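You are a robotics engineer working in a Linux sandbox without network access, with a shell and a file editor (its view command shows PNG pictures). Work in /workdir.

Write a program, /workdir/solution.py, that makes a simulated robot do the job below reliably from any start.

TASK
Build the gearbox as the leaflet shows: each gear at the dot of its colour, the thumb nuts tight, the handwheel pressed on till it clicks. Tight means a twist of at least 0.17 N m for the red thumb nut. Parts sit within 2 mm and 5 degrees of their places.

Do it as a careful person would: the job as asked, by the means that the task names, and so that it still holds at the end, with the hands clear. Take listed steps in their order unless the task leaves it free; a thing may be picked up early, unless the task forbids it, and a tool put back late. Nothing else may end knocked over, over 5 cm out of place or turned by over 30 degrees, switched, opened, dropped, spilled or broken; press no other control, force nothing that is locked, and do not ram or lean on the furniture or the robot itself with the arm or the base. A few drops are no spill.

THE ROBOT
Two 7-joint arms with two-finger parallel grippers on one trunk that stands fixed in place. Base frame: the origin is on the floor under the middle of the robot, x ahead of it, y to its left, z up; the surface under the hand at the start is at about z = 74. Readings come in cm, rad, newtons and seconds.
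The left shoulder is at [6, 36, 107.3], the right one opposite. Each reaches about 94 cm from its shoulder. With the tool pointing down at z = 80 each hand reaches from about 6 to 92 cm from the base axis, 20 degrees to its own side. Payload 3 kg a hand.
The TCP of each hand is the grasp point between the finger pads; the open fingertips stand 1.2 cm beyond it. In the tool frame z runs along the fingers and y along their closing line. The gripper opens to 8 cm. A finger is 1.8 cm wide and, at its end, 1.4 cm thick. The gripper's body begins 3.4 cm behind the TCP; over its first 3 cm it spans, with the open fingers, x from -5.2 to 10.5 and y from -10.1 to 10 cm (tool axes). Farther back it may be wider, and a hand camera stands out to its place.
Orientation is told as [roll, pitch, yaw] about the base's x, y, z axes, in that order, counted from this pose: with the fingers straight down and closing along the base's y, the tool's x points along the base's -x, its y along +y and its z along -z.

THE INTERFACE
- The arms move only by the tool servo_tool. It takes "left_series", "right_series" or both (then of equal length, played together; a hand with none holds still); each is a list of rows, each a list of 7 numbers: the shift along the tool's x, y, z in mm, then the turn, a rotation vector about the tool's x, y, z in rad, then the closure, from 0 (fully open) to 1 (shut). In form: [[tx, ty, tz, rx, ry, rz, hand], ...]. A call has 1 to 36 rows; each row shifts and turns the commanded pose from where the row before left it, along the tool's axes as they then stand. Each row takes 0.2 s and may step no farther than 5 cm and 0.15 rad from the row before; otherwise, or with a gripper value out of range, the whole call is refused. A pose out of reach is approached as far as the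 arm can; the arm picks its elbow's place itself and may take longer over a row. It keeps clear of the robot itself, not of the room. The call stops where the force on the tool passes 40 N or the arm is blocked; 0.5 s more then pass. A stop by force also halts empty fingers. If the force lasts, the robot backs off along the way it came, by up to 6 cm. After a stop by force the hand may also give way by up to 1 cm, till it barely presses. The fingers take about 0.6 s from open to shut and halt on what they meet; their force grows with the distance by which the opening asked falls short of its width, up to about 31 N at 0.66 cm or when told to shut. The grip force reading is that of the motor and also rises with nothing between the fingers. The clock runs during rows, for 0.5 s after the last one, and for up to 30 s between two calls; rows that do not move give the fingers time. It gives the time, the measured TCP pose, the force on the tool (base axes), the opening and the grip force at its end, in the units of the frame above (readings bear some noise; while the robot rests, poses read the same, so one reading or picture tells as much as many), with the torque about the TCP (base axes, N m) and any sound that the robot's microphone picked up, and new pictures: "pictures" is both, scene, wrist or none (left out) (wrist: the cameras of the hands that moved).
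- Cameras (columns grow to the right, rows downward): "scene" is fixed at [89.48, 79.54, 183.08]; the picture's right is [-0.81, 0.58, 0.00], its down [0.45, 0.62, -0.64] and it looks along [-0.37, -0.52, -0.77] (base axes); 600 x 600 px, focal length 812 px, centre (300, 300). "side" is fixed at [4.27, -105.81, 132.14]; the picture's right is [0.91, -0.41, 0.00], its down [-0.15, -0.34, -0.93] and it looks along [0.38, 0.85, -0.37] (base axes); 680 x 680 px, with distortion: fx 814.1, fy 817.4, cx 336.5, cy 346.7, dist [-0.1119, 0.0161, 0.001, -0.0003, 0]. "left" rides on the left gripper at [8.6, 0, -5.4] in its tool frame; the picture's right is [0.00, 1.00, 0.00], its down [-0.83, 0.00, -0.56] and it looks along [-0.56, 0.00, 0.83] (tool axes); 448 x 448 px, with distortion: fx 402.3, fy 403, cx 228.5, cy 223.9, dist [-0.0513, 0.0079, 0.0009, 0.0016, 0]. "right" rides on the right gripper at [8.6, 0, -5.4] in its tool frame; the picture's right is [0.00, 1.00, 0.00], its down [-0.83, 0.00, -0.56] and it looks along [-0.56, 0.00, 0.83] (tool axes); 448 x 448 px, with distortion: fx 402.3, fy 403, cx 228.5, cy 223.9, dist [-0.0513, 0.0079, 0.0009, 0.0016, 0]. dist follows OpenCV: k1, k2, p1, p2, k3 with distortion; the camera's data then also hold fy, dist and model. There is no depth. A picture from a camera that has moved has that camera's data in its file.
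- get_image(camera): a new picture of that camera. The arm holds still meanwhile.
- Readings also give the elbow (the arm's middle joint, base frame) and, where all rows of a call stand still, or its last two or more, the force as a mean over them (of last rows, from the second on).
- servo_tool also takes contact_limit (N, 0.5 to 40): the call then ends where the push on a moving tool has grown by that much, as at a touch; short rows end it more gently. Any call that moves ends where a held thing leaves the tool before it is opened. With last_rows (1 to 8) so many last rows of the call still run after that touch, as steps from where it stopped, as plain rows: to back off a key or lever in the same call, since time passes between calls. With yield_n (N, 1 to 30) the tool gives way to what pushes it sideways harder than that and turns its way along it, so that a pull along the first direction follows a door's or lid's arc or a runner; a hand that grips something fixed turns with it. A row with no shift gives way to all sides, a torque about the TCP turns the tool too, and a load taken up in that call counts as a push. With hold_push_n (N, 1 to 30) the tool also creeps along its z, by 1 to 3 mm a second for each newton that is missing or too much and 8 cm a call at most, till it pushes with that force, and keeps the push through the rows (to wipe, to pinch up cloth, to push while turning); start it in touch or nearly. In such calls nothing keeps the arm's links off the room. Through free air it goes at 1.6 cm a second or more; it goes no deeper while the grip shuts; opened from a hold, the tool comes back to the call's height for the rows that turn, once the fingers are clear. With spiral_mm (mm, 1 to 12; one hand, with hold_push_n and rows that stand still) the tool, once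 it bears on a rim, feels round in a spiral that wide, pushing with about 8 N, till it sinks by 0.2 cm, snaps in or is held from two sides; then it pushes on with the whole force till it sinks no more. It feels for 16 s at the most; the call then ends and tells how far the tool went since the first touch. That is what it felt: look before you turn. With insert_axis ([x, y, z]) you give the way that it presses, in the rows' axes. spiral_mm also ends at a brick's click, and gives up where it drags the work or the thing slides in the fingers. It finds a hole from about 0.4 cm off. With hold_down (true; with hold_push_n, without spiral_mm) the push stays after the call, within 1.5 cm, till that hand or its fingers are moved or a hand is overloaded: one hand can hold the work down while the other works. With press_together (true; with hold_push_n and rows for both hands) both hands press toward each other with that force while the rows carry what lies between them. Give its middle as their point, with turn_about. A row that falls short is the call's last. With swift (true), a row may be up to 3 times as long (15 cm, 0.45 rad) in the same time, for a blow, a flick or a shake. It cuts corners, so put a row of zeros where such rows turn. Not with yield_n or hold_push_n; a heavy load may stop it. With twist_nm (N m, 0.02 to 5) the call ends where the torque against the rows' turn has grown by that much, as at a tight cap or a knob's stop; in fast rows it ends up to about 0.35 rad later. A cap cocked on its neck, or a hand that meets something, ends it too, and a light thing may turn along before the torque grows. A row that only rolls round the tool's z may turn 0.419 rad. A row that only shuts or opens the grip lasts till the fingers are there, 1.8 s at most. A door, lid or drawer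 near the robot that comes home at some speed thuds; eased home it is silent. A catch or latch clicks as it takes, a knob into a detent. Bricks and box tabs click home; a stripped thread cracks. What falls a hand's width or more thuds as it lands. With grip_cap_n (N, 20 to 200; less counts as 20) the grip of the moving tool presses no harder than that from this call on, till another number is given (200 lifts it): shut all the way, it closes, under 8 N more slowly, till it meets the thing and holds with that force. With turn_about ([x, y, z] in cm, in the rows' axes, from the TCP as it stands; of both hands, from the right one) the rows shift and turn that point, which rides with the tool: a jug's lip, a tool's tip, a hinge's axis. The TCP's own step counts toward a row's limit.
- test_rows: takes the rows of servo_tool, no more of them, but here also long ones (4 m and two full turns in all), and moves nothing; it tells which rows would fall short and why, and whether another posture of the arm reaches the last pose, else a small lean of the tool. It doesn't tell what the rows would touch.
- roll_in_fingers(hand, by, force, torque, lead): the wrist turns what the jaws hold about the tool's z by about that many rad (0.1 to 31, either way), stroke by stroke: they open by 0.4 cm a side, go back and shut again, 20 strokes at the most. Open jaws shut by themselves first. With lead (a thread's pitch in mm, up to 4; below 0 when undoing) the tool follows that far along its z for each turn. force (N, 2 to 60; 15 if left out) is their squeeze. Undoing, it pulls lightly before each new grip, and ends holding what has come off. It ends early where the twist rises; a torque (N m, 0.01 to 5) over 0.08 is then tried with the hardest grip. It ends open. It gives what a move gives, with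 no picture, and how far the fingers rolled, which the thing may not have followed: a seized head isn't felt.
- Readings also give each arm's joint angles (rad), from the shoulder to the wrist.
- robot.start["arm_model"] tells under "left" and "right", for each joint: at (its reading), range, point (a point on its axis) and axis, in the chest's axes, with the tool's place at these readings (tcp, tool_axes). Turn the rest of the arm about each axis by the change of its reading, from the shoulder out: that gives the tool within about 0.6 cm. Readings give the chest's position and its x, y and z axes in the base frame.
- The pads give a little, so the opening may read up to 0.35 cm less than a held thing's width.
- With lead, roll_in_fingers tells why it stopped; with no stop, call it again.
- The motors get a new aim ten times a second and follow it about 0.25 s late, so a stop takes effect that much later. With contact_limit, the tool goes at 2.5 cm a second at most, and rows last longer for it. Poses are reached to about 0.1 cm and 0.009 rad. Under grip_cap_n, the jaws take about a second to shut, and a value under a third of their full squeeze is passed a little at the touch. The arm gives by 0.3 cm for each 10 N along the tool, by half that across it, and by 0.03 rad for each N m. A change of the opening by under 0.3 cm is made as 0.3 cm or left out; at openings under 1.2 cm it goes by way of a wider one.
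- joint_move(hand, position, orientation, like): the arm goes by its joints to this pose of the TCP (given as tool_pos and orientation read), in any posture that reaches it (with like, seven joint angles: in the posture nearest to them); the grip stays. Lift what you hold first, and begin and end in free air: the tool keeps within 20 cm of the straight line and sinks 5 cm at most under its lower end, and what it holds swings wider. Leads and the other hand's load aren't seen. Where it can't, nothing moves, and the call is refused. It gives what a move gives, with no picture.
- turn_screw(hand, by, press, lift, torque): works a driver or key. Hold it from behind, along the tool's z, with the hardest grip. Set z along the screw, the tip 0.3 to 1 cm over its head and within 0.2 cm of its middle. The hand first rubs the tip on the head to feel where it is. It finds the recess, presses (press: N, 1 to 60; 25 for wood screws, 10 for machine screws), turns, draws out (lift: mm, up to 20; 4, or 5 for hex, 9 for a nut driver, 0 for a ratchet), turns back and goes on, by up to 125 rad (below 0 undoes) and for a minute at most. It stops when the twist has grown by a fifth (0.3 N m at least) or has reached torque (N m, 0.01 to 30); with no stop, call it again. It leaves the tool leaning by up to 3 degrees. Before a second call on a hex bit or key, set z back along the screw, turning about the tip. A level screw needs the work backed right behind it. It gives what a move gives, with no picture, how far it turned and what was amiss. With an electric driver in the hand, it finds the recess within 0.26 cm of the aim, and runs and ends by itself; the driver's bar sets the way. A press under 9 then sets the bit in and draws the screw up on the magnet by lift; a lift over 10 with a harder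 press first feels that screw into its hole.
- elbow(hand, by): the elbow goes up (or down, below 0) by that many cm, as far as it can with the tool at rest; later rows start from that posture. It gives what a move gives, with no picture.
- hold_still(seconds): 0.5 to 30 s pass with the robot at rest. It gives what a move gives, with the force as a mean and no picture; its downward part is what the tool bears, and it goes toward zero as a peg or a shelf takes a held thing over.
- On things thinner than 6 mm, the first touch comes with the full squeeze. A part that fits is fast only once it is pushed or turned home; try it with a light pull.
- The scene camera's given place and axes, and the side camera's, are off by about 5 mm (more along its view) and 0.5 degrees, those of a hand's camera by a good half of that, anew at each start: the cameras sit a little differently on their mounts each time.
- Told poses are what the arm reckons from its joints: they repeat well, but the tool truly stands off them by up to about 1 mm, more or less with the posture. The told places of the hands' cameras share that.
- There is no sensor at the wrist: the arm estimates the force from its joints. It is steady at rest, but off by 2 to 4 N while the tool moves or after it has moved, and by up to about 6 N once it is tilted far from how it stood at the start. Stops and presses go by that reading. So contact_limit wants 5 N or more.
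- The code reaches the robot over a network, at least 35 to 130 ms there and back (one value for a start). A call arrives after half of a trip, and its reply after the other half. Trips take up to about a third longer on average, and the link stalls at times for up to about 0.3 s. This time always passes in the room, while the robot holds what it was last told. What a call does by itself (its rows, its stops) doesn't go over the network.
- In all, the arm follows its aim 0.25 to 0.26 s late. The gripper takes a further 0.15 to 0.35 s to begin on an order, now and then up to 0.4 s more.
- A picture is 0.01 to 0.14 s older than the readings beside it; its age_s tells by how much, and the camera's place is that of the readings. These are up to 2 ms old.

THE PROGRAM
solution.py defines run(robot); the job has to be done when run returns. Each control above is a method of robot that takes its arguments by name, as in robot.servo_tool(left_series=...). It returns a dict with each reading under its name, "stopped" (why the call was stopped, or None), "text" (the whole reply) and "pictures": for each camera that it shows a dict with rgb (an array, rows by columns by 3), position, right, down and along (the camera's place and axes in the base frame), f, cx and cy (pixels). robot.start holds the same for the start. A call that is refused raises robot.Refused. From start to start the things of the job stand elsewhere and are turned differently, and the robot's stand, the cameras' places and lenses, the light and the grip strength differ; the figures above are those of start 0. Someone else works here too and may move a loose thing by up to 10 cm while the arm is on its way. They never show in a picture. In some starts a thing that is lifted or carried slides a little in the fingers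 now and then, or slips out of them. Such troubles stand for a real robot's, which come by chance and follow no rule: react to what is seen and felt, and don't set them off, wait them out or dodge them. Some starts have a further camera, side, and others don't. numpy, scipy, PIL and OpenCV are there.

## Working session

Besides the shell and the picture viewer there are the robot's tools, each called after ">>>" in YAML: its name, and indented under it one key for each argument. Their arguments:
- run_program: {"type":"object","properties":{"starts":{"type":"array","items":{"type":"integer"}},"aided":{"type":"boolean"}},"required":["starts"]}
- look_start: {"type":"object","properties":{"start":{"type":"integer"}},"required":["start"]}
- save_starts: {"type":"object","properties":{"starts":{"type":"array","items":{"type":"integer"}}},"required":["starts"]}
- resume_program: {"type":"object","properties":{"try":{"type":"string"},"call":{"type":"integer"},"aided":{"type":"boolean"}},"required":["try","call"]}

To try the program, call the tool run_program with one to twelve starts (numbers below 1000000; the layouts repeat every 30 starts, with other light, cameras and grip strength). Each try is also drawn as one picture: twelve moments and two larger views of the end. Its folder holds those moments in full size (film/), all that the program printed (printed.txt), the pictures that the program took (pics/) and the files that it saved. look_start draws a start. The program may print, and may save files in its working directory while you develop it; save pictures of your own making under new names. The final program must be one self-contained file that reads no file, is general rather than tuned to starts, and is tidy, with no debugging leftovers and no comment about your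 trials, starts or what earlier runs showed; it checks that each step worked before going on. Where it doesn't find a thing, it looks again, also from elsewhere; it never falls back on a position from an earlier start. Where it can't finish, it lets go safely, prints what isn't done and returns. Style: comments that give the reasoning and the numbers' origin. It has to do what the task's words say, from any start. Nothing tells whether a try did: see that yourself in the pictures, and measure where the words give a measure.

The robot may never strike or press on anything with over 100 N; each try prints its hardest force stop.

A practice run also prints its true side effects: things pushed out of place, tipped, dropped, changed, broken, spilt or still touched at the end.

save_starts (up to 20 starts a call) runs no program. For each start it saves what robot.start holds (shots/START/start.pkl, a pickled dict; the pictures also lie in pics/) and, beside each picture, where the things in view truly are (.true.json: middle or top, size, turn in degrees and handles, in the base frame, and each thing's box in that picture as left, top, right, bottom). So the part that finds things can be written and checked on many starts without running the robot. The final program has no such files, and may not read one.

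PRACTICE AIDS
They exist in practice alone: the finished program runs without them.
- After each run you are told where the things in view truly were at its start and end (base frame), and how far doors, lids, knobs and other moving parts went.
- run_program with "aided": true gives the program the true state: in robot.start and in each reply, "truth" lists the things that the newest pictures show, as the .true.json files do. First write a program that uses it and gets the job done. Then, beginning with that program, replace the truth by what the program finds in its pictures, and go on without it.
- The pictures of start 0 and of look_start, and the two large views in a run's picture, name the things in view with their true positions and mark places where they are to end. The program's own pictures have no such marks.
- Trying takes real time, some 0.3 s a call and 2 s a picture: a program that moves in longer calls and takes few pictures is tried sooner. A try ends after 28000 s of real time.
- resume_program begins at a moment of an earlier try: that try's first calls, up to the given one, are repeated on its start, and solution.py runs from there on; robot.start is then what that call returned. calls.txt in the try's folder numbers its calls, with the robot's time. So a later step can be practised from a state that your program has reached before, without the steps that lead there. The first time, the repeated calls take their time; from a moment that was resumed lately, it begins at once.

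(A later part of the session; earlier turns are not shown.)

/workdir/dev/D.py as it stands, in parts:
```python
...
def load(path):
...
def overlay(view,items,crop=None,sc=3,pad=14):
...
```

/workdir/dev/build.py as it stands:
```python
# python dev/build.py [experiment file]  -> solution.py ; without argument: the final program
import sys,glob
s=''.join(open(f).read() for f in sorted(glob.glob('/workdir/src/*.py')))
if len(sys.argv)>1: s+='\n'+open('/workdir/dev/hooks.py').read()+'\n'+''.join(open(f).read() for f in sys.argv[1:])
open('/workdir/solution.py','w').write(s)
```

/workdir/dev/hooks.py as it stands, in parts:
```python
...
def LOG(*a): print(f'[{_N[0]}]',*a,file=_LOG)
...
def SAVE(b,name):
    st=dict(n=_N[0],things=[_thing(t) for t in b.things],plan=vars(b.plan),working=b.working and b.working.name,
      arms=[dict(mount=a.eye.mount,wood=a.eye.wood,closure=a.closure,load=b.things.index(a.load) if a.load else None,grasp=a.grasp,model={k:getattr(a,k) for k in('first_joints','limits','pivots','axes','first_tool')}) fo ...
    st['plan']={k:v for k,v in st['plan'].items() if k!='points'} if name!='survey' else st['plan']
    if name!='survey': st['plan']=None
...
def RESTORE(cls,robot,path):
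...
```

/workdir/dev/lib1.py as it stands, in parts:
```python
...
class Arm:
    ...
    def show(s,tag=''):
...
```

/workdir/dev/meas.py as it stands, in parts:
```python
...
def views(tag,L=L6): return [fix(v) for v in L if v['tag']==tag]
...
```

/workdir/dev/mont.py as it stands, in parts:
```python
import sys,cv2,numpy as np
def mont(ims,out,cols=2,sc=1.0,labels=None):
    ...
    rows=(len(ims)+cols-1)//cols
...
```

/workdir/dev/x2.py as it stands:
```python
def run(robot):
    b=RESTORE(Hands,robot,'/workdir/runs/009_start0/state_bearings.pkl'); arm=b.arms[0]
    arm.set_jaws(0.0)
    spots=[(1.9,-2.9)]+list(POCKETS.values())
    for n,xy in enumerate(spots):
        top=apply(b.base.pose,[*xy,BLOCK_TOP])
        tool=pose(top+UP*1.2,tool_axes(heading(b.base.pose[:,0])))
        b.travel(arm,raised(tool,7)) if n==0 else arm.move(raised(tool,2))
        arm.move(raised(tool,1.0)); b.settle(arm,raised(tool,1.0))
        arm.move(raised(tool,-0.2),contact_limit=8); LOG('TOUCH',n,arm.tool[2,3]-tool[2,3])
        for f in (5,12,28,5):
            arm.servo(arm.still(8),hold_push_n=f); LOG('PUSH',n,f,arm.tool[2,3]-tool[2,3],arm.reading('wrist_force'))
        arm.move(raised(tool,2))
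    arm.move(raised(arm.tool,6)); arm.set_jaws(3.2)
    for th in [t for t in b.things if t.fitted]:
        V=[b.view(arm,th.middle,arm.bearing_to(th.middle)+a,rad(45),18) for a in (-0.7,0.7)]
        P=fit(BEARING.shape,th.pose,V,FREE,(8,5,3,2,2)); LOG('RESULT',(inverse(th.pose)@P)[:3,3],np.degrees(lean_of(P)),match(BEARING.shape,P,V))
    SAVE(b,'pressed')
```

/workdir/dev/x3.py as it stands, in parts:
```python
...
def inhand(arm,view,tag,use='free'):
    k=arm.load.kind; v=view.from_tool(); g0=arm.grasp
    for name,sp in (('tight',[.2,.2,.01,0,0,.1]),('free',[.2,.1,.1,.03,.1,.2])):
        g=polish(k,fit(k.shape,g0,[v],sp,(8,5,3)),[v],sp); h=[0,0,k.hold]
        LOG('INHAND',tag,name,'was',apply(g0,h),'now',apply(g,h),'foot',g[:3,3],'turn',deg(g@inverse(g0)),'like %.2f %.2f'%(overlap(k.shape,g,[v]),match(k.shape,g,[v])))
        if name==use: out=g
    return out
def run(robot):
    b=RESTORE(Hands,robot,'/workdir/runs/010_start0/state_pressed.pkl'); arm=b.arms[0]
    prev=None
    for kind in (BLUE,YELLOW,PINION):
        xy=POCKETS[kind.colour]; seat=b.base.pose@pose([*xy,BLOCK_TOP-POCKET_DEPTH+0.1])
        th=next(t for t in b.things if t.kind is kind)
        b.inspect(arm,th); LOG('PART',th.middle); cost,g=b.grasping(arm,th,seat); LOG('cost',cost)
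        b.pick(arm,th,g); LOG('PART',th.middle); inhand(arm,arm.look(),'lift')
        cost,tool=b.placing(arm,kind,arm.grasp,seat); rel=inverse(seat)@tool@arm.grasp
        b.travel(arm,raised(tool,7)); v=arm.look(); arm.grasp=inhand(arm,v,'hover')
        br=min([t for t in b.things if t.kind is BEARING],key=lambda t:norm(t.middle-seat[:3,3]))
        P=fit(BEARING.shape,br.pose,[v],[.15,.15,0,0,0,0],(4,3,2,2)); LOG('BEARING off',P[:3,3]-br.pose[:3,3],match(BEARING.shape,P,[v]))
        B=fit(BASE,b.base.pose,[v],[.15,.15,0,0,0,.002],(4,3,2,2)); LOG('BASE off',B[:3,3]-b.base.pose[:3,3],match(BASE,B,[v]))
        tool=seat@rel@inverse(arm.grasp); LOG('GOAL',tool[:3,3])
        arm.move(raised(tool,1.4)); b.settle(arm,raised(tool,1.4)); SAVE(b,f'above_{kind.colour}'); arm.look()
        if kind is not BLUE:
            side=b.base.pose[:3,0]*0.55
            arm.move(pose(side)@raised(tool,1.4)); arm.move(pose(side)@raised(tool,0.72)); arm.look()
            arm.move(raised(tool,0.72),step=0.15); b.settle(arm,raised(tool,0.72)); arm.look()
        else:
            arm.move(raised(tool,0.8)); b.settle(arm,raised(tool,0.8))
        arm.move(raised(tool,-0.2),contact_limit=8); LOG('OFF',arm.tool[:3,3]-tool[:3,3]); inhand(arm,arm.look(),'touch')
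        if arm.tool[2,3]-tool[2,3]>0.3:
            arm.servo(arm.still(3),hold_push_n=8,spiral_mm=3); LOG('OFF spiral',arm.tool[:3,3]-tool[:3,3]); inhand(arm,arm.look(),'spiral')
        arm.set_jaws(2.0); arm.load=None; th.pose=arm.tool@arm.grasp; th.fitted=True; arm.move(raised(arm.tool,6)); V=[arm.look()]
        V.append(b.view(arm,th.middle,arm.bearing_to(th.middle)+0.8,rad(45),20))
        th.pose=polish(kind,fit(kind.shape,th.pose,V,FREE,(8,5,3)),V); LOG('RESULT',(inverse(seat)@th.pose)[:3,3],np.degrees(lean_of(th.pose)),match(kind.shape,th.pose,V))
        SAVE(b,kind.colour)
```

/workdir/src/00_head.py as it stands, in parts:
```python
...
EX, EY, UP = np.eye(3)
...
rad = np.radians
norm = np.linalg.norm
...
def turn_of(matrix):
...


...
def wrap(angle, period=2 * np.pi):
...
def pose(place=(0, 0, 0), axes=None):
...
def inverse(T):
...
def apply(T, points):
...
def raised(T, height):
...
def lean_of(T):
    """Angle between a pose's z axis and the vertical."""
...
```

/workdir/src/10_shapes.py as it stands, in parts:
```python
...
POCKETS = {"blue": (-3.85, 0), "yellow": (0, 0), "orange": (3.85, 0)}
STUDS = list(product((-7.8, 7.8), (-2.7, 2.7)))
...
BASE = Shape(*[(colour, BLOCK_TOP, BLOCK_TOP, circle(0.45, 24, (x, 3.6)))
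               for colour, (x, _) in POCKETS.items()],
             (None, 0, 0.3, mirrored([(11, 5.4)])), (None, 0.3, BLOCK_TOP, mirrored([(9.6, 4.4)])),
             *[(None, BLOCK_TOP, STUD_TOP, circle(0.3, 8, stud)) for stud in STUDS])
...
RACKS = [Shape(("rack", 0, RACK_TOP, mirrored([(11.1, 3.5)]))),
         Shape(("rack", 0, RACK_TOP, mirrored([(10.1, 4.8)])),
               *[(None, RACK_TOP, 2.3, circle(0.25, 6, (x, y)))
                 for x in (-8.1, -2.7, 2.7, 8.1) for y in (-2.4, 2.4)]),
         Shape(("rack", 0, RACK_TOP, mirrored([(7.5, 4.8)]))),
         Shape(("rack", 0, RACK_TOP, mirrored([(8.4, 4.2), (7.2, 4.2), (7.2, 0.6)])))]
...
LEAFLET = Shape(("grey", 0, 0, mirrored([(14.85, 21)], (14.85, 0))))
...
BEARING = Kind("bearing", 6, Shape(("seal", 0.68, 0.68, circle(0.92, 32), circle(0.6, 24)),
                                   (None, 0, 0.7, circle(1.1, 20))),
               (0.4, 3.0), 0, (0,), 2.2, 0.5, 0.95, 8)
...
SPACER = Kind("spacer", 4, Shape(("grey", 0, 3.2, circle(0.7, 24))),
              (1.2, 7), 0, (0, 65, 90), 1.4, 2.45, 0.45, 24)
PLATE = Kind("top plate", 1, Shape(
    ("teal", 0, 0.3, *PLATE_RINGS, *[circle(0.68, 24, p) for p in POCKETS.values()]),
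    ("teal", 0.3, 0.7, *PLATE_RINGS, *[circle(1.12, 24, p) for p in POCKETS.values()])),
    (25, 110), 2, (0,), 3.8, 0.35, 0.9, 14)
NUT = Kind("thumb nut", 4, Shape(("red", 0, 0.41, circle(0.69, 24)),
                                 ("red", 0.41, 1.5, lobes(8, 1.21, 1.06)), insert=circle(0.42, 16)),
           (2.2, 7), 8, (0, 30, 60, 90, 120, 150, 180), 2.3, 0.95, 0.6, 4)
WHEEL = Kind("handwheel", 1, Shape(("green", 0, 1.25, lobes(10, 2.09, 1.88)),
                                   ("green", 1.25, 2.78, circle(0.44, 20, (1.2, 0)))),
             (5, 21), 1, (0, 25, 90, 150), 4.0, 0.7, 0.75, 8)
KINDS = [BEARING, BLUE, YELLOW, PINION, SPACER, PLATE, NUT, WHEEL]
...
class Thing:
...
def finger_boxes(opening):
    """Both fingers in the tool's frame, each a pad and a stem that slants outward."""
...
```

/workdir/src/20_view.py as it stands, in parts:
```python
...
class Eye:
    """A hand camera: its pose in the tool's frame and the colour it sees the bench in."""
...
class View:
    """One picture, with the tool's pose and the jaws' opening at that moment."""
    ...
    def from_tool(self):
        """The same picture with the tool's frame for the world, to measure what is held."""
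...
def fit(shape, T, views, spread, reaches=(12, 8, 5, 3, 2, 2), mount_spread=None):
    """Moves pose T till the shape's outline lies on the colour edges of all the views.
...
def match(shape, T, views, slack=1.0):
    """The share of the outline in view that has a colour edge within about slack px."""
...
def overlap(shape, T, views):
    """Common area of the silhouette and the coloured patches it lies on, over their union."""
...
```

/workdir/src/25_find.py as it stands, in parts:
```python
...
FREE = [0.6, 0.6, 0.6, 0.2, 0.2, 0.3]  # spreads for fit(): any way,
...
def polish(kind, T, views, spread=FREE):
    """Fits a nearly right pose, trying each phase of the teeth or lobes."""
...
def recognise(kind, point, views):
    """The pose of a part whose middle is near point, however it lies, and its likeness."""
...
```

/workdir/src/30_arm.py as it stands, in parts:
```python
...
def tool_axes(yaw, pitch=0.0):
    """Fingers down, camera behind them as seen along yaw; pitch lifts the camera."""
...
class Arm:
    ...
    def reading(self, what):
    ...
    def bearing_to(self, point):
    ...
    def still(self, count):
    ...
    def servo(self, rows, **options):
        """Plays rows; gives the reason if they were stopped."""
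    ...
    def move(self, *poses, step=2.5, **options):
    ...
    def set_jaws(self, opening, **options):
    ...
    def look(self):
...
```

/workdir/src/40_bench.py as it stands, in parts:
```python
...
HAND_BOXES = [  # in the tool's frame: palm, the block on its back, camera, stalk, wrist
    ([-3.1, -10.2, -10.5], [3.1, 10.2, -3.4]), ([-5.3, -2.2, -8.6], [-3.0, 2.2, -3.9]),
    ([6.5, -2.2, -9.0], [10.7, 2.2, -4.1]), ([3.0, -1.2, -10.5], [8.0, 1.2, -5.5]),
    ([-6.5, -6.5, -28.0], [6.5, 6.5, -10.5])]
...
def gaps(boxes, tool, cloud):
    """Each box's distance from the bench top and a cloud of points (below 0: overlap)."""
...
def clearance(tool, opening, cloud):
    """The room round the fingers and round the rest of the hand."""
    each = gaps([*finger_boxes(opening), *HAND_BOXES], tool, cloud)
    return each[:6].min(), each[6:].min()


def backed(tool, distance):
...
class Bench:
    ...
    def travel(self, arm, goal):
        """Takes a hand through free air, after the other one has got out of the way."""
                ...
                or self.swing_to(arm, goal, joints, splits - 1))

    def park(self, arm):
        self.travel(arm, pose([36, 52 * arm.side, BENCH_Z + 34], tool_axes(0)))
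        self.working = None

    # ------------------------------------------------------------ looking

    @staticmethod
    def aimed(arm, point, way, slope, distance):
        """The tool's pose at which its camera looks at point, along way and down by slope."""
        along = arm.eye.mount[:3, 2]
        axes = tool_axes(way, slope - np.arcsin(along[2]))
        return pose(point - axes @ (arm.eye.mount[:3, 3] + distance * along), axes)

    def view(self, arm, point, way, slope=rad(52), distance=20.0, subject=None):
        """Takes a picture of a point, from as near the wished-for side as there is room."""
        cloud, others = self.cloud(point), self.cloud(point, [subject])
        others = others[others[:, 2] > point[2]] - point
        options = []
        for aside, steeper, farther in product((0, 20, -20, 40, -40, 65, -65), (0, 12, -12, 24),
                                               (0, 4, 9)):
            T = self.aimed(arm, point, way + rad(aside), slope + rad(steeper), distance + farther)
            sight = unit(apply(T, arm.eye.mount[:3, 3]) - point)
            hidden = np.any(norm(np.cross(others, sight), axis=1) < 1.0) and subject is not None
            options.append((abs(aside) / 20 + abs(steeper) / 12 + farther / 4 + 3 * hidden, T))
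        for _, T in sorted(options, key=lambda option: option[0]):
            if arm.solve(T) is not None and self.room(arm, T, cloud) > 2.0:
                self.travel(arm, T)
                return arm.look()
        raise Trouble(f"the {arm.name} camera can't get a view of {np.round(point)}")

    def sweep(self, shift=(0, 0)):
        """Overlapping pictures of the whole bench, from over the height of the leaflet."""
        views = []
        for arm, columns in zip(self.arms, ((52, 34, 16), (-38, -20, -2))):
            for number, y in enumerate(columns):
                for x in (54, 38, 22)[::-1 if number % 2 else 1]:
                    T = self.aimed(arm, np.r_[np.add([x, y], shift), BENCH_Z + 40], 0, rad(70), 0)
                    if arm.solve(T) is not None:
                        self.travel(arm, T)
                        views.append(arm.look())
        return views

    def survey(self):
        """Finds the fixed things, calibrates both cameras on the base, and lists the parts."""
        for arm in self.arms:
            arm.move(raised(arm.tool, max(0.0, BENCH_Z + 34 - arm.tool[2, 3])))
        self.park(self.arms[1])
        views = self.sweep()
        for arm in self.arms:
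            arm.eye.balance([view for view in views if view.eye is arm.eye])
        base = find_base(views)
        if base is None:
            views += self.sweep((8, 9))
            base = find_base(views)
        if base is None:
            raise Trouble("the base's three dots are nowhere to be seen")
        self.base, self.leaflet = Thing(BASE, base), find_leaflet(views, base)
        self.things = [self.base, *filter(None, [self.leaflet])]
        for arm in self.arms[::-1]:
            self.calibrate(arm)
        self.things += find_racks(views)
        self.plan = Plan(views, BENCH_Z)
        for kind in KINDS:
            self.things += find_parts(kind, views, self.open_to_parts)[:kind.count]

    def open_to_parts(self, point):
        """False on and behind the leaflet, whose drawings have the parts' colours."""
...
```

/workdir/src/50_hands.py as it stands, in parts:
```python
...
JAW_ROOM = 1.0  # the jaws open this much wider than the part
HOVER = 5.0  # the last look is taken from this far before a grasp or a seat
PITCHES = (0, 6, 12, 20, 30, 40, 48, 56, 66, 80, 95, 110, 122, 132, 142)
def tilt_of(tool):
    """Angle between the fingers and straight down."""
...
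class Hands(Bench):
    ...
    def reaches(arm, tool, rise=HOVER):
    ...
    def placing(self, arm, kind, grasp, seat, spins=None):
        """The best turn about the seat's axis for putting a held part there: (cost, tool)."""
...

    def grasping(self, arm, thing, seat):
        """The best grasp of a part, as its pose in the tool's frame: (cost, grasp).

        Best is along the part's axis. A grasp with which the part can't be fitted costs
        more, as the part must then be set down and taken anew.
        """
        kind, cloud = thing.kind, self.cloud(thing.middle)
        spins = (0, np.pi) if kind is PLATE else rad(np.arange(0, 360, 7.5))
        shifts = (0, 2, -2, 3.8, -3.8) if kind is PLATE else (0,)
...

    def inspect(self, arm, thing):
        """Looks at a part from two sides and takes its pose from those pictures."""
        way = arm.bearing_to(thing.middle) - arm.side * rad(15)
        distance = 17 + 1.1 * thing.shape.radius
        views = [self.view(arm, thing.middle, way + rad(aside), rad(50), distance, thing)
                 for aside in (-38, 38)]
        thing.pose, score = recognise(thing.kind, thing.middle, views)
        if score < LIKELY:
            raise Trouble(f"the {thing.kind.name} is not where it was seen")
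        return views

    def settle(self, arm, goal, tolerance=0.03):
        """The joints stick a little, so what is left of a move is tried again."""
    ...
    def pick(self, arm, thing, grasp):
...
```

```bash
cd /workdir && cat >> dev/D.py <<'EOF'
def views_of(run):
    out=[]; f=open(f'runs/{run}/views.pkl','rb')
    while True:
        try: d=pickle.load(f)
        except EOFError: break
        e=Eye.__new__(Eye); e.mount,e.wood=d['mount'],d['wood']
        v=View(e,dict(rgb=d['rgb'],f=d['focal'][0],fy=d['focal'][1],cx=d['centre'][0],cy=d['centre'][1],dist=d['lens']),d['tool'],d['opening'])
        v.n,v.tag,v.hand,v.load,v.grasp=d['n'],d['tag'],d['hand'],d['load'],d['grasp']; out.append(v)
    return out
def state_of(run,name):
    st=pickle.load(open(f'runs/{run}/state_{name}.pkl','rb')); L=[]
    for d in st['things']:
        k=KINDS[d['kind']] if d['kind'] is not None else None
        t=Thing(k.shape if k else ([BASE,LEAFLET]+RACKS)[d['shape']],d['pose'],k); vars(t).update({a:v for a,v in d.items() if a not in('kind','shape')}); L.append(t)
    return L
EOF
cat > dev/show.py <<'EOF'
# python dev/show.py run cols scale n1 n2 ...  -> v/a.png ; no numbers: list
exec(open('dev/D.py').read())
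V=views_of(sys.argv[1])
if len(sys.argv)==2: print([(v.n,v.tag) for v in V])
else:
    W=[v for v in V if str(v.n) in sys.argv[4:]]
    mont([v.rgb[:,:,::-1].copy() for v in W],'v/a.png',int(sys.argv[2]),float(sys.argv[3]),[f'{v.n} {v.tag}' for v in W])
EOF
python dev/show.py 011_start0 3 1 222 230 251 256 281 300; sed -n '/^\[282\]/,/^\[295\]/p' runs/011_start0/log.txt | grep servo | cut -c1-200
```

```text
[282]     servo l 3  t 369.8 p [62.84, 1.85, 82.08] [-0.002, 0.023, -0.946] F [-0.2, -0.6, 0.4] T [0.14, -0.17, 0.18] w 0.7 31.1 
[284]     servo l 1  t 371.4 p [62.8, 1.2, 81.98] [0.0, 0.014, -0.946] F [0.9, 1.1, 0.6] T [-0.04, 0.22, 0.12] w 0.7 31.2 
[285]     servo l 1  t 372.1 p [62.87, 1.35, 81.44] [-0.002, 0.022, -0.955] F [0.2, -0.4, 0.7] T [0.05, 0.04, 0.1] w 0.7 30.8 
[287]     servo l 4  t 373.6 p [62.77, 1.85, 81.26] [-0.002, 0.023, -0.946] F [0.0, -2.0, -0.2] T [0.27, -0.04, 0.17] w 0.7 30.8 
[288]     servo l 1  t 374.3 p [62.77, 1.85, 81.35] [0.0, 0.014, -0.946] F [-0.1, -2.0, 0.0] T [0.37, 0.01, -0.04] w 0.69 31.1 
[289]     servo l 1  t 375.1 p [62.92, 1.87, 81.36] [-0.004, 0.023, -0.955] F [-0.3, -1.5, 0.1] T [0.29, -0.15, 0.04] w 0.69 31.0 
[290]     servo l 1  t 375.8 p [62.75, 1.87, 81.35] [0.0, 0.014, -0.946] F [0.0, -1.3, 0.1] T [0.23, 0.01, 0.08] w 0.69 31.4 
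[292]     servo l 1 {'contact_limit': 8} t 377.0 p [62.76, 1.9, 81.21] [0.0, 0.016, -0.946] F [-0.5, -0.2, -0.4] T [-0.03, 0.03, 0.19] w 0.69 31.1 stopped in row 1 (left hand): the force on the tool c
[294]     servo l 3 {'hold_push_n': 8, 'spiral_mm': 3} t 394.5 p [62.75, 2.02, 80.73] [-0.005, 0.016, -0.964] F [-3.2, -3.0, 8.2] T [0.04, 0.21, 0.18] w 0.69 31.2 the left tool went since the first to
```

View /workdir/v/a.png

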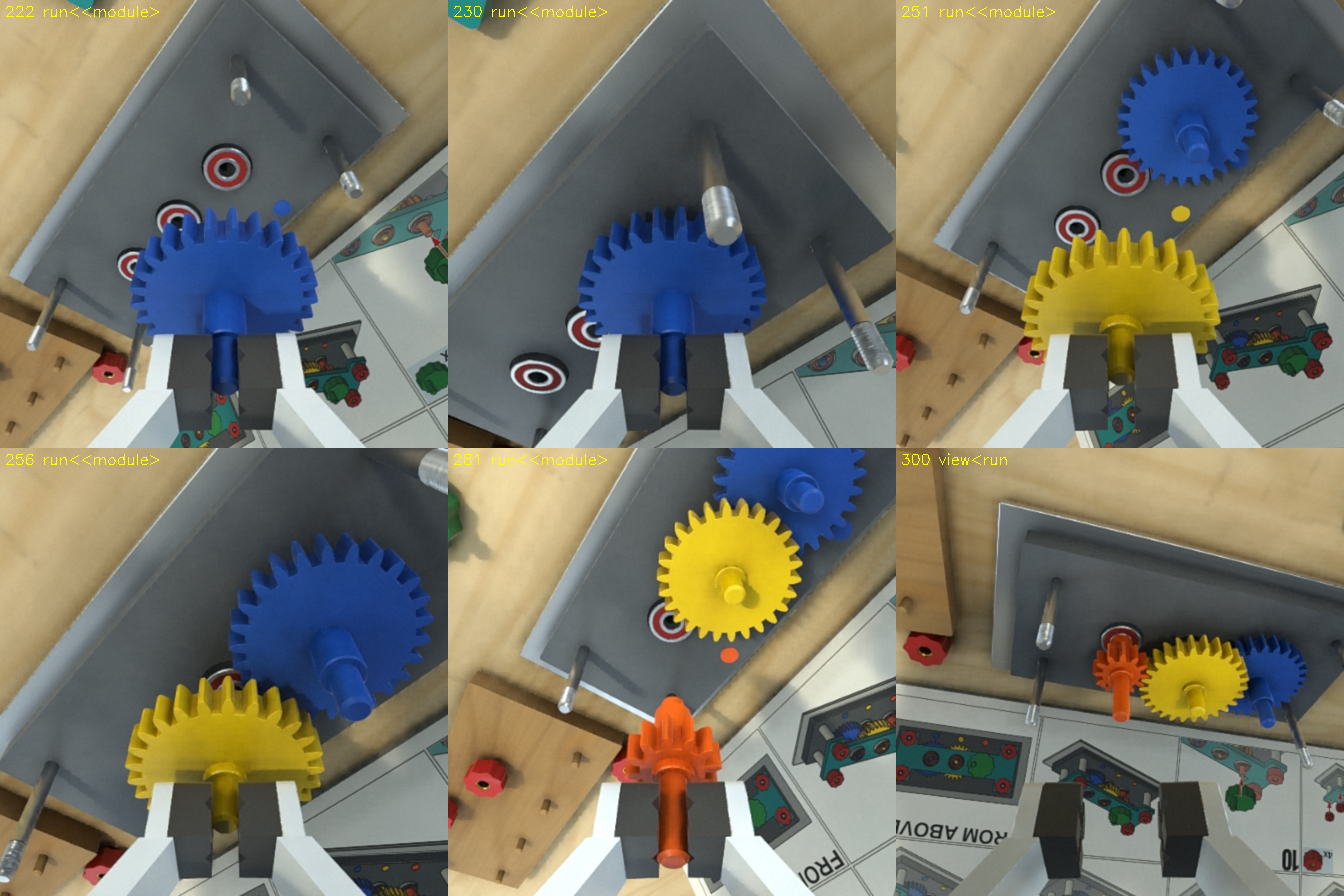

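```bash
cd /workdir
cat > dev/x4.py <<'EOF'
def deg(T): return np.degrees(turn_of(T[:3,:3]))
def inhand(arm,view,tag,use='free'):
    k=arm.load.kind; v=view.from_tool(); g0=arm.grasp
    for name,sp in (('free',[.15,.1,.15,.02,.04,.1]),):
        g=polish(k,fit(k.shape,g0,[v],sp,(8,5,3)),[v],sp); h=[0,0,k.hold]
        LOG('INHAND',tag,name,'was',apply(g0,h),'now',apply(g,h),'foot',g[:3,3],'turn',deg(g@inverse(g0)),'like %.2f %.2f'%(overlap(k.shape,g,[v]),match(k.shape,g,[v])))
        if name==use: out=g
    return out
def put(b,arm,kind,place,entry,inside,tag,vision=True):
    seat=b.base.pose@pose(place)
    th=min([t for t in b.things if t.kind is kind and not t.fitted],key=lambda t:norm(t.middle-arm.pivots[0]))
    b.inspect(arm,th); LOG('PART',tag,th.middle); cost,g=b.grasping(arm,th,seat); LOG('cost',cost)
    b.pick(arm,th,g); arm.grasp=inhand(arm,arm.look(),'lift')
    cost,tool=b.placing(arm,kind,arm.grasp,seat); rel=inverse(seat)@tool@arm.grasp; LOG('cost',cost)
    b.travel(arm,raised(tool,entry+3)); v=arm.look(); g=inhand(arm,v,'hover')
    if vision: arm.grasp=g
    tool=seat@rel@inverse(arm.grasp); LOG('GOAL',tool[:3,3])
    arm.move(raised(tool,entry+0.3)); b.settle(arm,raised(tool,entry+0.3),0.06); SAVE(b,f'above_{tag}'); arm.look()
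    arm.move(raised(tool,-0.2),contact_limit=8); LOG('OFF',arm.tool[:3,3]-tool[:3,3])
    if arm.tool[2,3]-tool[2,3]>inside:
        arm.servo(arm.still(5),hold_push_n=8); LOG('OFF push',arm.tool[:3,3]-tool[:3,3])
    if arm.tool[2,3]-tool[2,3]>inside:
        arm.look(); arm.servo(arm.still(3),hold_push_n=8,spiral_mm=3); LOG('OFF spiral',arm.tool[:3,3]-tool[:3,3])
    arm.set_jaws(kind.width+1); arm.load=None; th.pose=seat@rel; th.fitted=True; arm.move(raised(arm.tool,6)); V=[arm.look()]
    if kind is BEARING:
        arm.set_jaws(1.2); tool=pose(seat[:3,3]+UP*1.9,arm.tool[:3,:3]); arm.move(raised(tool,1)); arm.move(raised(tool,-0.2),contact_limit=8); LOG('TOUCH',arm.tool[2,3]-tool[2,3])
        arm.servo(arm.still(8),hold_push_n=28); LOG('PUSH',arm.tool[2,3]-tool[2,3],arm.reading('wrist_force')); arm.move(raised(arm.tool,6)); arm.set_jaws(3.2); V=[arm.look()]
    V.append(b.view(arm,th.middle,arm.bearing_to(th.middle)+0.6,rad(45),22))
    P=polish(kind,fit(kind.shape,th.pose,V,FREE,(8,5,3)),V); LOG('RESULT',(inverse(seat)@P)[:3,3],np.degrees(lean_of(P)),match(kind.shape,P,V))
    SAVE(b,tag)
def run(robot):
    b=RESTORE(Hands,robot,'/workdir/runs/011_start0/state_orange.pkl'); left,right=b.arms
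    for n,xy in enumerate(STUDS): put(b,right,SPACER,[*xy,1.9],4.7,0.5,f'spacer{n}',False)
    put(b,left,PLATE,[0,0,5.1],2.3,0.3,'plate')
    for n,xy in enumerate(POCKETS.values()): put(b,left,BEARING,[*xy,5.4],2.0 if n==2 else 0.9,0.3,f'top{n}')
EOF
python dev/build.py dev/x4.py
```

```text
(no output)
```

>>> resume_program:
  try: "011_start0"
  call: 300

```text
start 0: the program crashed; ended at 529 s after 103 calls; force stops 0; side effects: none; picture: runs/012_start0/film.png
truly, at the start (base frame, cm): gearbox base middle [62.8, 5.8, 77.3], turned 90.0 degrees; orange pinion middle [46.1, 47.1, 76.9], turned -65.0 degrees; yellow double gear middle [60.8, 43.7, 76.4], turned 93.0 degrees; blue output gear middle [64.6, 28.2, 76.4], turned 32.0 degrees; ball bearing middle [40.4, 35.5, 76.4], turned -86.0 degrees; ball bearing middle [40.8, 30.1, 76.4], turned -86.0 degrees; ball bearing middle [41.2, 24.7, 76.4], turned -86.0 degrees; ball bearing middle [35.0, 35.1, 76.4], turned -86.0 degrees; ball bearing middle [35.4, 29.7, 76.4], turned -86.0 degrees; ball bearing middle [35.8, 24.3, 76.4], turned -86.0 degrees; white spacer middle [46.8, -28.2, 75.6], turned 173.0 degrees; white spacer middle [34.0, -12.9, 75.6], turned 138.0 degrees; white spacer middle [37.9, -17.5, 75.6], turned 160.0 degrees; white spacer middle [57.8, -26.1, 77.0], turned -140.0 degrees; teal top plate middle [44.5, 12.9, 75.3], turned -169.0 degrees; red thumb nut middle [66.9, -8.8, 74.7], turned 89.0 degrees
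truly, at the end (base frame, cm): gearbox base middle [62.8, 5.8, 77.3], turned 90.0 degrees; orange pinion middle [62.8, 2.0, 78.5], turned -109.0 degrees; yellow double gear middle [62.8, 5.8, 77.9], turned 58.0 degrees; blue output gear middle [62.8, 9.7, 77.9], turned 10.0 degrees; ball bearing middle [40.4, 35.5, 76.4], turned -85.0 degrees; ball bearing middle [62.8, 1.9, 75.8], turned -134.0 degrees; ball bearing middle [62.8, 9.7, 75.9], turned -129.0 degrees; ball bearing middle [35.0, 35.1, 76.4], turned -85.0 degrees; ball bearing middle [35.4, 29.7, 76.4], turned -85.0 degrees; ball bearing middle [62.8, 5.8, 75.8], turned -84.0 degrees; white spacer middle [60.1, -2.0, 77.5], turned -168.0 degrees; white spacer middle [60.1, 13.6, 77.5], turned 165.0 degrees; white spacer middle [65.4, 13.6, 77.5], turned 136.0 degrees; white spacer middle [65.5, -2.0, 77.5], turned 160.0 degrees; teal top plate middle [44.5, 12.9, 75.3], turned -169.0 degrees; red thumb nut middle [66.9, -8.8, 74.7], turned 89.0 degrees
Traceback (most recent call last):
  File "solution.py", line 1194, in run
    put(b,left,PLATE,[0,0,5.1],2.3,0.3,'plate')
    ~~~^^^^^^^^^^^^^^^^^^^^^^^^^^^^^^^^^^^^^^^^
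  File "solution.py", line 1173, in put
    b.pick(arm,th,g); arm.grasp=inhand(arm,arm.look(),'lift')
    ~~~~~~^^^^^^^^^^
  File "solution.py", line 1100, in pick
    self.travel(arm, backed(thing.pose @ inverse(grasp), HOVER))
                                         ~~~~~~~^^^^^^^
  File "solution.py", line 71, in inverse
    return pose(-T[:3, :3].T @ T[:3, 3], T[:3, :3].T)
                 ~^^^^^^^^
TypeError: 'NoneType' object is not subscriptable
```

```bash
cd /workdir && grep -vE "^\[[0-9]+\]  " runs/012_start0/log.txt | grep -v SAVED | cut -c1-200; grep -E "spiral_mm" runs/012_start0/log.txt | cut -c1-600; tail -5 runs/012_start0/printed.txt
```

```text
[305] PART spacer0 [ 34.005 -12.875  75.52 ]
[305] cost 1.473170882372603
[313] INHAND lift free was [0.013 0.058 0.444] now [0.011 0.002 0.474] foot [-0.026 -0.007  2.923] turn [ 0.327 -0.761  0.171] like 0.99 0.98
[313] cost 0.25237331348354064
[315] INHAND hover free was [0.011 0.002 0.474] now [-0.091  0.001  0.515] foot [-0.06   0.003  2.965] turn [-0.277  1.607  0.996] like 0.98 0.93
[315] GOAL [59.975 13.627 78.75 ]
[318] OFF [ 0.035  0.083 -0.07 ]
[323] RESULT [-0.151  0.076  0.064] 4.395396126269889 0.3081376877693728
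[327] PART spacer1 [ 37.93  -17.449  75.494]
[327] cost 1.7245646281642828
[335] INHAND lift free was [0.05  0.038 0.497] now [ 0.091 -0.001  0.496] foot [0.008 0.018 2.945] turn [-0.389 -2.008 -0.303] like 0.99 0.97
[335] cost 0.35088372335515816
[339] INHAND hover free was [ 0.091 -0.001  0.496] now [ 0.085 -0.031  0.488] foot [0.003 0.003 2.936] turn [-0.151 -0.019 -5.785] like 0.67 0.22
[339] GOAL [65.47  13.693 78.769]
[345] OFF [ 0.05  -0.013 -0.019]
[350] RESULT [ 0.547 -0.141  0.015] 10.91897088210691 0.28038744651365954
[354] PART spacer2 [ 46.819 -28.18   75.543]
[354] cost 1.4260243445901568
[362] INHAND lift free was [ 0.071 -0.015  0.402] now [0.067 0.005 0.39 ] foot [-0.021 -0.015  2.839] turn [ 0.559 -2.471  1.055] like 0.99 0.98
[362] cost 0.4928585044961936
[364] INHAND hover free was [0.067 0.005 0.39 ] now [ 0.065 -0.019  0.383] foot [-0.016 -0.012  2.831] turn [-0.651  0.161  0.205] like 0.66 0.72
[364] GOAL [60.128 -1.927 78.664]
[370] OFF [0.032 0.007 0.016]
[375] RESULT [ 0.203  0.073 -0.083] 5.502323333319566 0.025809177312232607
[379] PART spacer3 [ 57.835 -26.104  76.943]
[379] cost 2.0364773696320477
[387] INHAND lift free was [0.077 0.01  0.461] now [0.119 0.004 0.485] foot [0.017 0.019 2.932] turn [-0.078 -2.681 -0.259] like 0.99 0.97
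[387] cost 0.7399085019258427
[389] INHAND hover free was [0.119 0.004 0.485] now [0.123 0.01  0.487] foot [0.021 0.032 2.935] turn [-0.102  0.012 -1.473] like 0.67 0.05
[389] GOAL [65.604 -2.014 78.755]
[392] OFF [-0.014  0.044  0.035]
[397] RESULT [0.437 1.083 0.268] 25.06084932818503 0.30488168229779916
[402] PART plate [44.512 12.976 75.24 ]
[402] cost inf
                                         ~~~~~~~^^^^^^^
  File "solution.py", line 71, in inverse
    return pose(-T[:3, :3].T @ T[:3, 3], T[:3, :3].T)
                 ~^^^^^^^^
TypeError: 'NoneType' object is not subscriptable
```

```bash
cd /workdir && python dev/show.py 012_start0 3 1 313 339 389 397 400 402; python dev/show.py 012_start0 | tail -c 300
```

```text
put'), (362, 'put<run'), (364, 'put<run'), (369, 'put<run'), (373, 'put<run'), (375, 'view<put'), (377, 'view<inspect'), (379, 'view<inspect'), (382, 'pick<put'), (387, 'put<run'), (389, 'put<run'), (391, 'put<run'), (395, 'put<run'), (397, 'view<put'), (400, 'view<inspect'), (402, 'view<inspect')]
```

View /workdir/v/a.png

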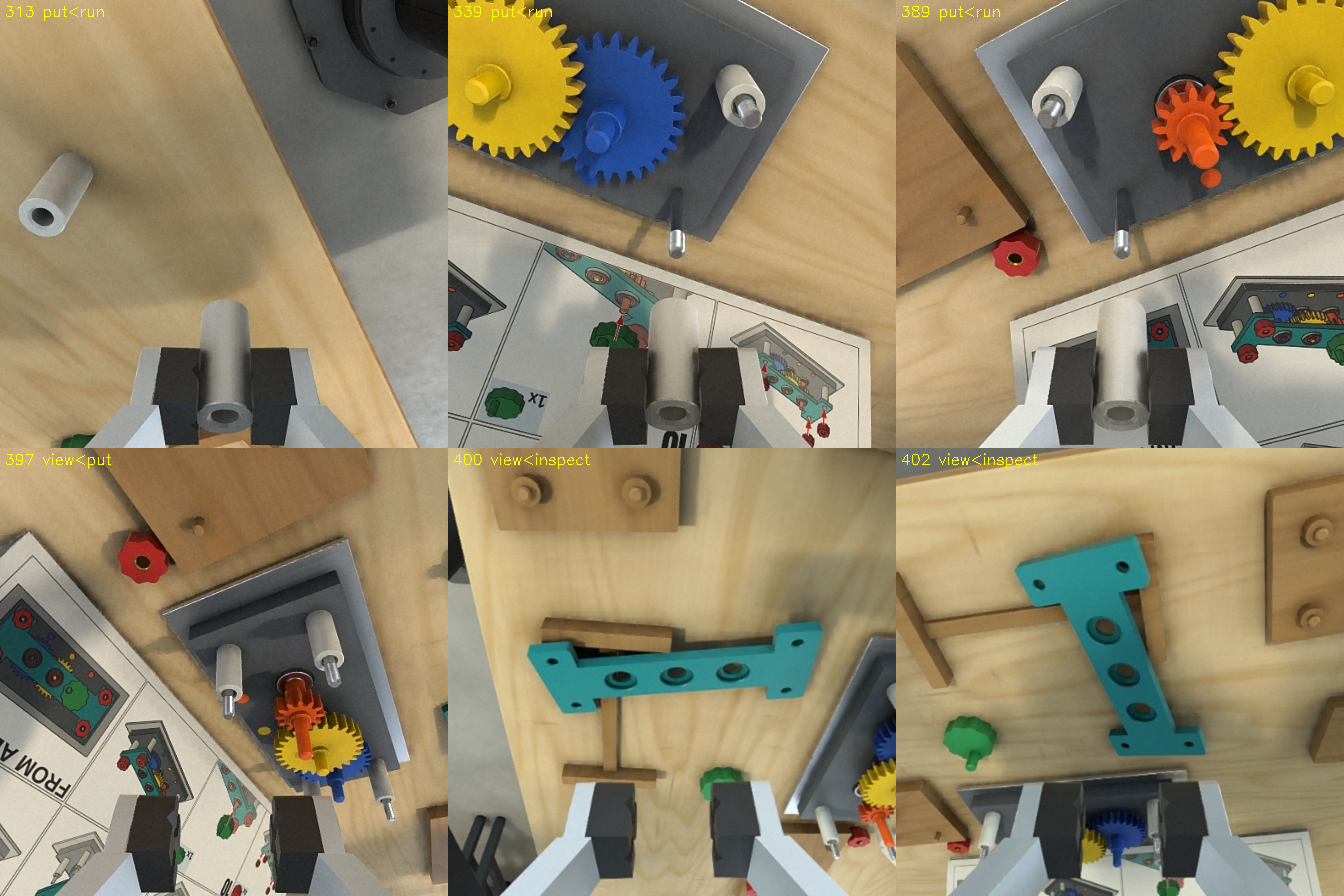

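```bash
cd /workdir && cat > dev/t.py <<'EOF'
exec(open('dev/D.py').read())
V=[v for v in views_of('012_start0') if v.n in(400,402)]; L=state_of('012_start0','spacer3')
th=[t for t in L if t.kind is PLATE][0]; th.pose,s=recognise(PLATE,th.middle,V); print(s,th.pose,np.degrees(lean_of(th.pose)))
rack=L[5]; 
mont([overlay(v,[(PLATE.shape,th.pose),(rack.shape,rack.pose)],crop=(0,0,448,448),sc=1.5) for v in V],'v/a.png',2)
for shift in (0,2,-2,3.8,-3.8,5):
  for depth in (0.9,1.0):
    tool=th.pose@backed(pose([shift,0,0.35],tool_axes(0)),depth)
    print(shift,depth,tool[2,1].round(2),[np.round(clearance(tool,4.8,c),2) for c in (th.cloud,rack.cloud)])
EOF
python dev/t.py
```

```text
0.9320408208409723 [[ 0.981 -0.187  0.055 44.493]
 [ 0.195  0.95  -0.243 13.061]
 [-0.007  0.249  0.969 74.901]
 [ 0.     0.     0.     1.   ]] 14.407926970766704
0 0.9 0.25 [array([-0.  ,  2.84]), array([-0.  ,  2.04])]
0 1.0 0.25 [array([0.09, 2.94]), array([0.09, 2.09])]
2 0.9 0.25 [array([-0.02,  2.83]), array([-0.02,  2.79])]
2 1.0 0.25 [array([0.08, 2.93]), array([0.08, 2.83])]
-2 0.9 0.25 [array([0.01, 2.86]), array([0.01, 1.82])]
-2 1.0 0.25 [array([0.11, 2.96]), array([0.11, 1.89])]
3.8 0.9 0.25 [array([-0.03,  2.82]), array([-0.03,  2.82])]
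3.8 1.0 0.25 [array([0.07, 2.91]), array([0.07, 2.91])]
-3.8 0.9 0.25 [array([0.03, 2.87]), array([0.03, 1.53])]
-3.8 1.0 0.25 [array([0.12, 2.97]), array([0.08, 1.63])]
5 0.9 0.25 [array([-0.04,  2.81]), array([-0.04,  2.81])]
5 1.0 0.25 [array([0.06, 2.91]), array([0.06, 2.91])]
```

View /workdir/v/a.png

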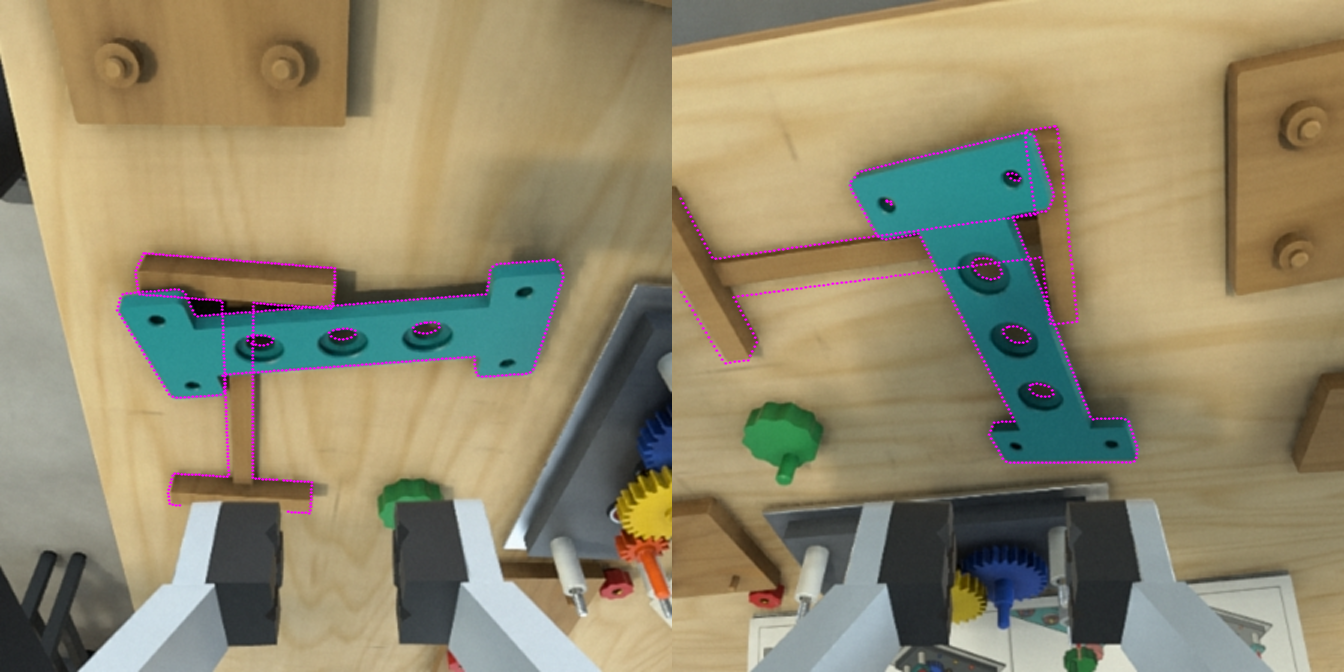

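```bash
cd /workdir && python - <<'EOF'
import re
p='src/50_hands.py'; s=open(p).read()
a=s.index('    def grasping('); b=s.index('    def inspect(')
s=s[:a]+'''    @staticmethod
    def grips(thing, axes, shift):
        """Tool poses with these axes round a part, each with its price; full grips first.

        Near the bench the pads may have to take the part less deep, or by their lower
        corner, or with the jaws 5 degrees nearer to level than the part lies.
        """
        kind, centre = thing.kind, apply(thing.pose, [shift, 0, thing.kind.hold])
        levelled = axes @ turn(EX * np.clip(axes[2, 1], -rad(5), rad(5)))
        corner = -0.45 * np.sign(axes[2, 0]) * (abs(axes[2, 0]) > 0.15)
        for price, turned, aside, less in (
                (0, axes, 0, 0), (0.5, axes, 0, 0.15), (1, levelled, corner, 0),
                (1.5, levelled, corner, 0.15), (2.5, levelled, corner, 0.3)):
            yield price, pose(centre, turned) @ pose([-aside, 0, -min(kind.depth + less, 1.02)])

    def grasping(self, arm, thing, seat):
        """The best grasp of a part, as its pose in the tool's frame: (cost, grasp).

        Best is along the part's axis. A grasp with which the part can't be fitted costs
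        more, as the part must then be set down and taken anew.
        """
        kind, cloud, own = thing.kind, self.cloud(thing.middle), thing.cloud
        spins = (0, np.pi) if kind is PLATE else rad(np.arange(0, 360, 7.5))
        shifts = (0, 2, -2, 3.8, -3.8) if kind is PLATE else (0,)
        lobe = {NUT: np.pi / 4, WHEEL: np.pi / 5}.get(kind)
        best = (np.inf, None)
        for pitch in sorted({sign * p for p in PITCHES for sign in (1, -1)}, key=abs):
            if abs(pitch) / 5 > best[0]:
                break
            options = []
            for spin, shift in product(spins, shifts):
                axes = thing.pose[:3, :3] @ tool_axes(spin, rad(pitch))
                if tilt_of(axes) > rad(56) or abs(axes[2, 1]) > 0.42:
                    continue
                cost = abs(pitch) / 5 + abs(shift) / 3 + 3 * abs(axes[2, 1])
                if lobe:  # the pads should meet two lobes each, or the part turns
                    cost += abs(wrap(spin + np.pi / 2 - lobe / 2, lobe)) * 2
                for price, tool in self.grips(thing, axes, shift):
                    strain = self.strain(arm, tool, kind.width + JAW_ROOM, cloud)
                    if strain < np.inf and gaps([*finger_boxes(kind.width + 0.3)], tool, own).min() > 0:
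                        options.append((cost + price + strain, tool))
                        break
            for cost, tool in sorted(options, key=lambda option: option[0]):
                if cost < best[0] and self.reaches(arm, tool) and all(
                        min(clearance(backed(tool, d), kind.width + JAW_ROOM, cloud)) > 0.04
                        for d in (1, 2.5, HOVER)):
                    grasp = inverse(tool) @ thing.pose
                    cost += min(self.placing(arm, kind, grasp, seat)[0], 12)
                    best = min(best, (cost, grasp), key=lambda option: option[0])
                    break
        return best

'''+s[b:]
open(p,'w').write(s)
p='src/40_bench.py'; s=open(p).read()
s=s.replace('''    each = gaps([*finger_boxes(opening), *HAND_BOXES], tool, cloud)
    return each[:6].min(), each[6:].min()
''','''    return gaps([*finger_boxes(opening)], tool, cloud).min(), gaps(HAND_BOXES, tool, cloud).min()
''')
open(p,'w').write(s)
p='src/10_shapes.py'; s=open(p).read()
s=s.replace("3.8, 0.35, 0.9, 14)","3.8, 0.35, 0.75, 14)")
open(p,'w').write(s)
p='dev/x4.py'; s=open(p).read()
s=s[:s.index('def run(')]
open('dev/x4.py','w').write(s)
open('dev/x5.py','w').write('''def run(robot):
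    b=RESTORE(Hands,robot,'/workdir/runs/012_start0/state_spacer3.pkl'); left,right=b.arms
    put(b,left,PLATE,[0,0,5.1],2.3,0.3,'plate')
    for n,xy in enumerate(POCKETS.values()): put(b,left,BEARING,[*xy,5.4],2.0 if n==2 else 0.9,0.3,f'top{n}')
''')
EOF
python - <<'EOF'
# sign check of the levelling turn
import numpy as np,cv2
turn=lambda v:cv2.Rodrigues(np.array(v,float))[0]
A=turn([0.25,0,0])@np.diag([-1.,1,-1]); print(A[2,1],(A@turn([np.clip(A[2,1],-.087,.087),0,0]))[2,1])
EOF
python dev/build.py dev/x4.py dev/x5.py
```

```text
0.24740395925452294 0.16227916709046003
```

>>> resume_program:
  try: "012_start0"
  call: 397

```text
start 0: the program crashed; ended at 570 s after 40 calls; force stops 0; side effects: gb bearing3 is still touched; picture: runs/013_start0/film.png
truly, at the start (base frame, cm): gearbox base middle [62.8, 5.8, 77.3], turned 90.0 degrees; orange pinion middle [46.1, 47.1, 76.9], turned -65.0 degrees; yellow double gear middle [60.8, 43.7, 76.4], turned 93.0 degrees; blue output gear middle [64.6, 28.2, 76.4], turned 32.0 degrees; ball bearing middle [40.4, 35.5, 76.4], turned -86.0 degrees; ball bearing middle [40.8, 30.1, 76.4], turned -86.0 degrees; ball bearing middle [41.2, 24.7, 76.4], turned -86.0 degrees; ball bearing middle [35.0, 35.1, 76.4], turned -86.0 degrees; ball bearing middle [35.4, 29.7, 76.4], turned -86.0 degrees; ball bearing middle [35.8, 24.3, 76.4], turned -86.0 degrees; white spacer middle [46.8, -28.2, 75.6], turned 173.0 degrees; white spacer middle [34.0, -12.9, 75.6], turned 138.0 degrees; white spacer middle [37.9, -17.5, 75.6], turned 160.0 degrees; white spacer middle [57.8, -26.1, 77.0], turned -140.0 degrees; teal top plate middle [44.5, 12.9, 75.3], turned -169.0 degrees; red thumb nut middle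 [66.9, -8.8, 74.7], turned 89.0 degrees
truly, at the end (base frame, cm): gearbox base middle [62.8, 5.8, 77.3], turned 90.0 degrees; orange pinion middle [62.8, 2.0, 78.5], turned -109.0 degrees; yellow double gear middle [62.8, 5.8, 77.9], turned 58.0 degrees; blue output gear middle [62.8, 9.7, 77.9], turned 10.0 degrees; ball bearing middle [40.4, 35.5, 76.4], turned -85.0 degrees; ball bearing middle [62.8, 1.9, 75.8], turned -134.0 degrees; ball bearing middle [35.0, 35.1, 81.4], turned -86.0 degrees; ball bearing middle [35.4, 29.7, 76.4], turned -85.0 degrees; ball bearing middle [62.8, 5.8, 75.8], turned -84.0 degrees; white spacer middle [60.1, -2.0, 77.5], turned -168.0 degrees; white spacer middle [60.1, 13.6, 77.5], turned 165.0 degrees; white spacer middle [65.4, 13.6, 77.5], turned 136.0 degrees; white spacer middle [65.5, -2.0, 77.5], turned 160.0 degrees; teal top plate middle [62.8, 5.8, 79.4], turned 91.0 degrees; red thumb nut middle [66.9, -8.8, 74.7], turned 89.0 degrees; red thumb nut middle [59.3, -13.7, 76.1], turned 98.0 degrees
Traceback (most recent call last):
  File "solution.py", line 1210, in run
    for n,xy in enumerate(POCKETS.values()): put(b,left,BEARING,[*xy,5.4],2.0 if n==2 else 0.9,0.3,f'top{n}')
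                                             ~~~^^^^^^^^^^^^^^^^^^^^^^^^^^^^^^^^^^^^^^^^^^^^^^^^^^^^^^^^^^^^^
  File "solution.py", line 1190, in put
    cost,tool=b.placing(arm,kind,arm.grasp,seat); rel=inverse(seat)@tool@arm.grasp; LOG('cost',cost)
                                                      ~~~~~~~~~~~~~^~~~~
ValueError: matmul: Input operand 1 does not have enough dimensions (has 0, gufunc core with signature (n?,k),(k,m?)->(n?,m?) requires 1)
```

```bash
cd /workdir && grep -vE "^\[[0-9]+\]  " runs/013_start0/log.txt | cut -c1-200; grep -E "spiral_mm" runs/013_start0/log.txt | cut -c1-600; tail -5 runs/013_start0/printed.txt
```

```text
[402] PART plate [44.529 12.91  75.143]
[402] cost 8.464535923160287
[410] INHAND lift free was [ 1.972 -0.01   0.767] now [2.09  0.025 0.732] foot [2.089 0.053 1.081] turn [ 0.23  -0.332 -0.201] like 0.99 0.80
[410] cost 1.9565847425882954
[414] INHAND hover free was [2.09  0.025 0.732] now [2.113 0.032 0.705] foot [2.111 0.063 1.053] turn [-0.393 -0.158 -0.003] like 0.98 0.76
[414] GOAL [62.762  3.71  80.072]
[418] SAVED above_plate
[420] OFF [ 0.058 -0.02   0.008]
[425] RESULT [ 0.049 -0.002 -0.035] 0.16707826461935202 0.7706976260784397
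[425] SAVED plate
[429] PART top0 [34.923 35.114 76.338]
[429] cost 15.634943565560729
[437] INHAND lift free was [ 0.007 -0.055  0.975] now [-0.069  0.026  0.948] foot [-0.185  0.02   1.435] turn [ 0.551 -1.153  1.107] like 0.92 0.93
                                             ~~~^^^^^^^^^^^^^^^^^^^^^^^^^^^^^^^^^^^^^^^^^^^^^^^^^^^^^^^^^^^^^
  File "solution.py", line 1190, in put
    cost,tool=b.placing(arm,kind,arm.grasp,seat); rel=inverse(seat)@tool@arm.grasp; LOG('cost',cost)
                                                      ~~~~~~~~~~~~~^~~~~
ValueError: matmul: Input operand 1 does not have enough dimensions (has 0, gufunc core with signature (n?,k),(k,m?)->(n?,m?) requires 1)
```

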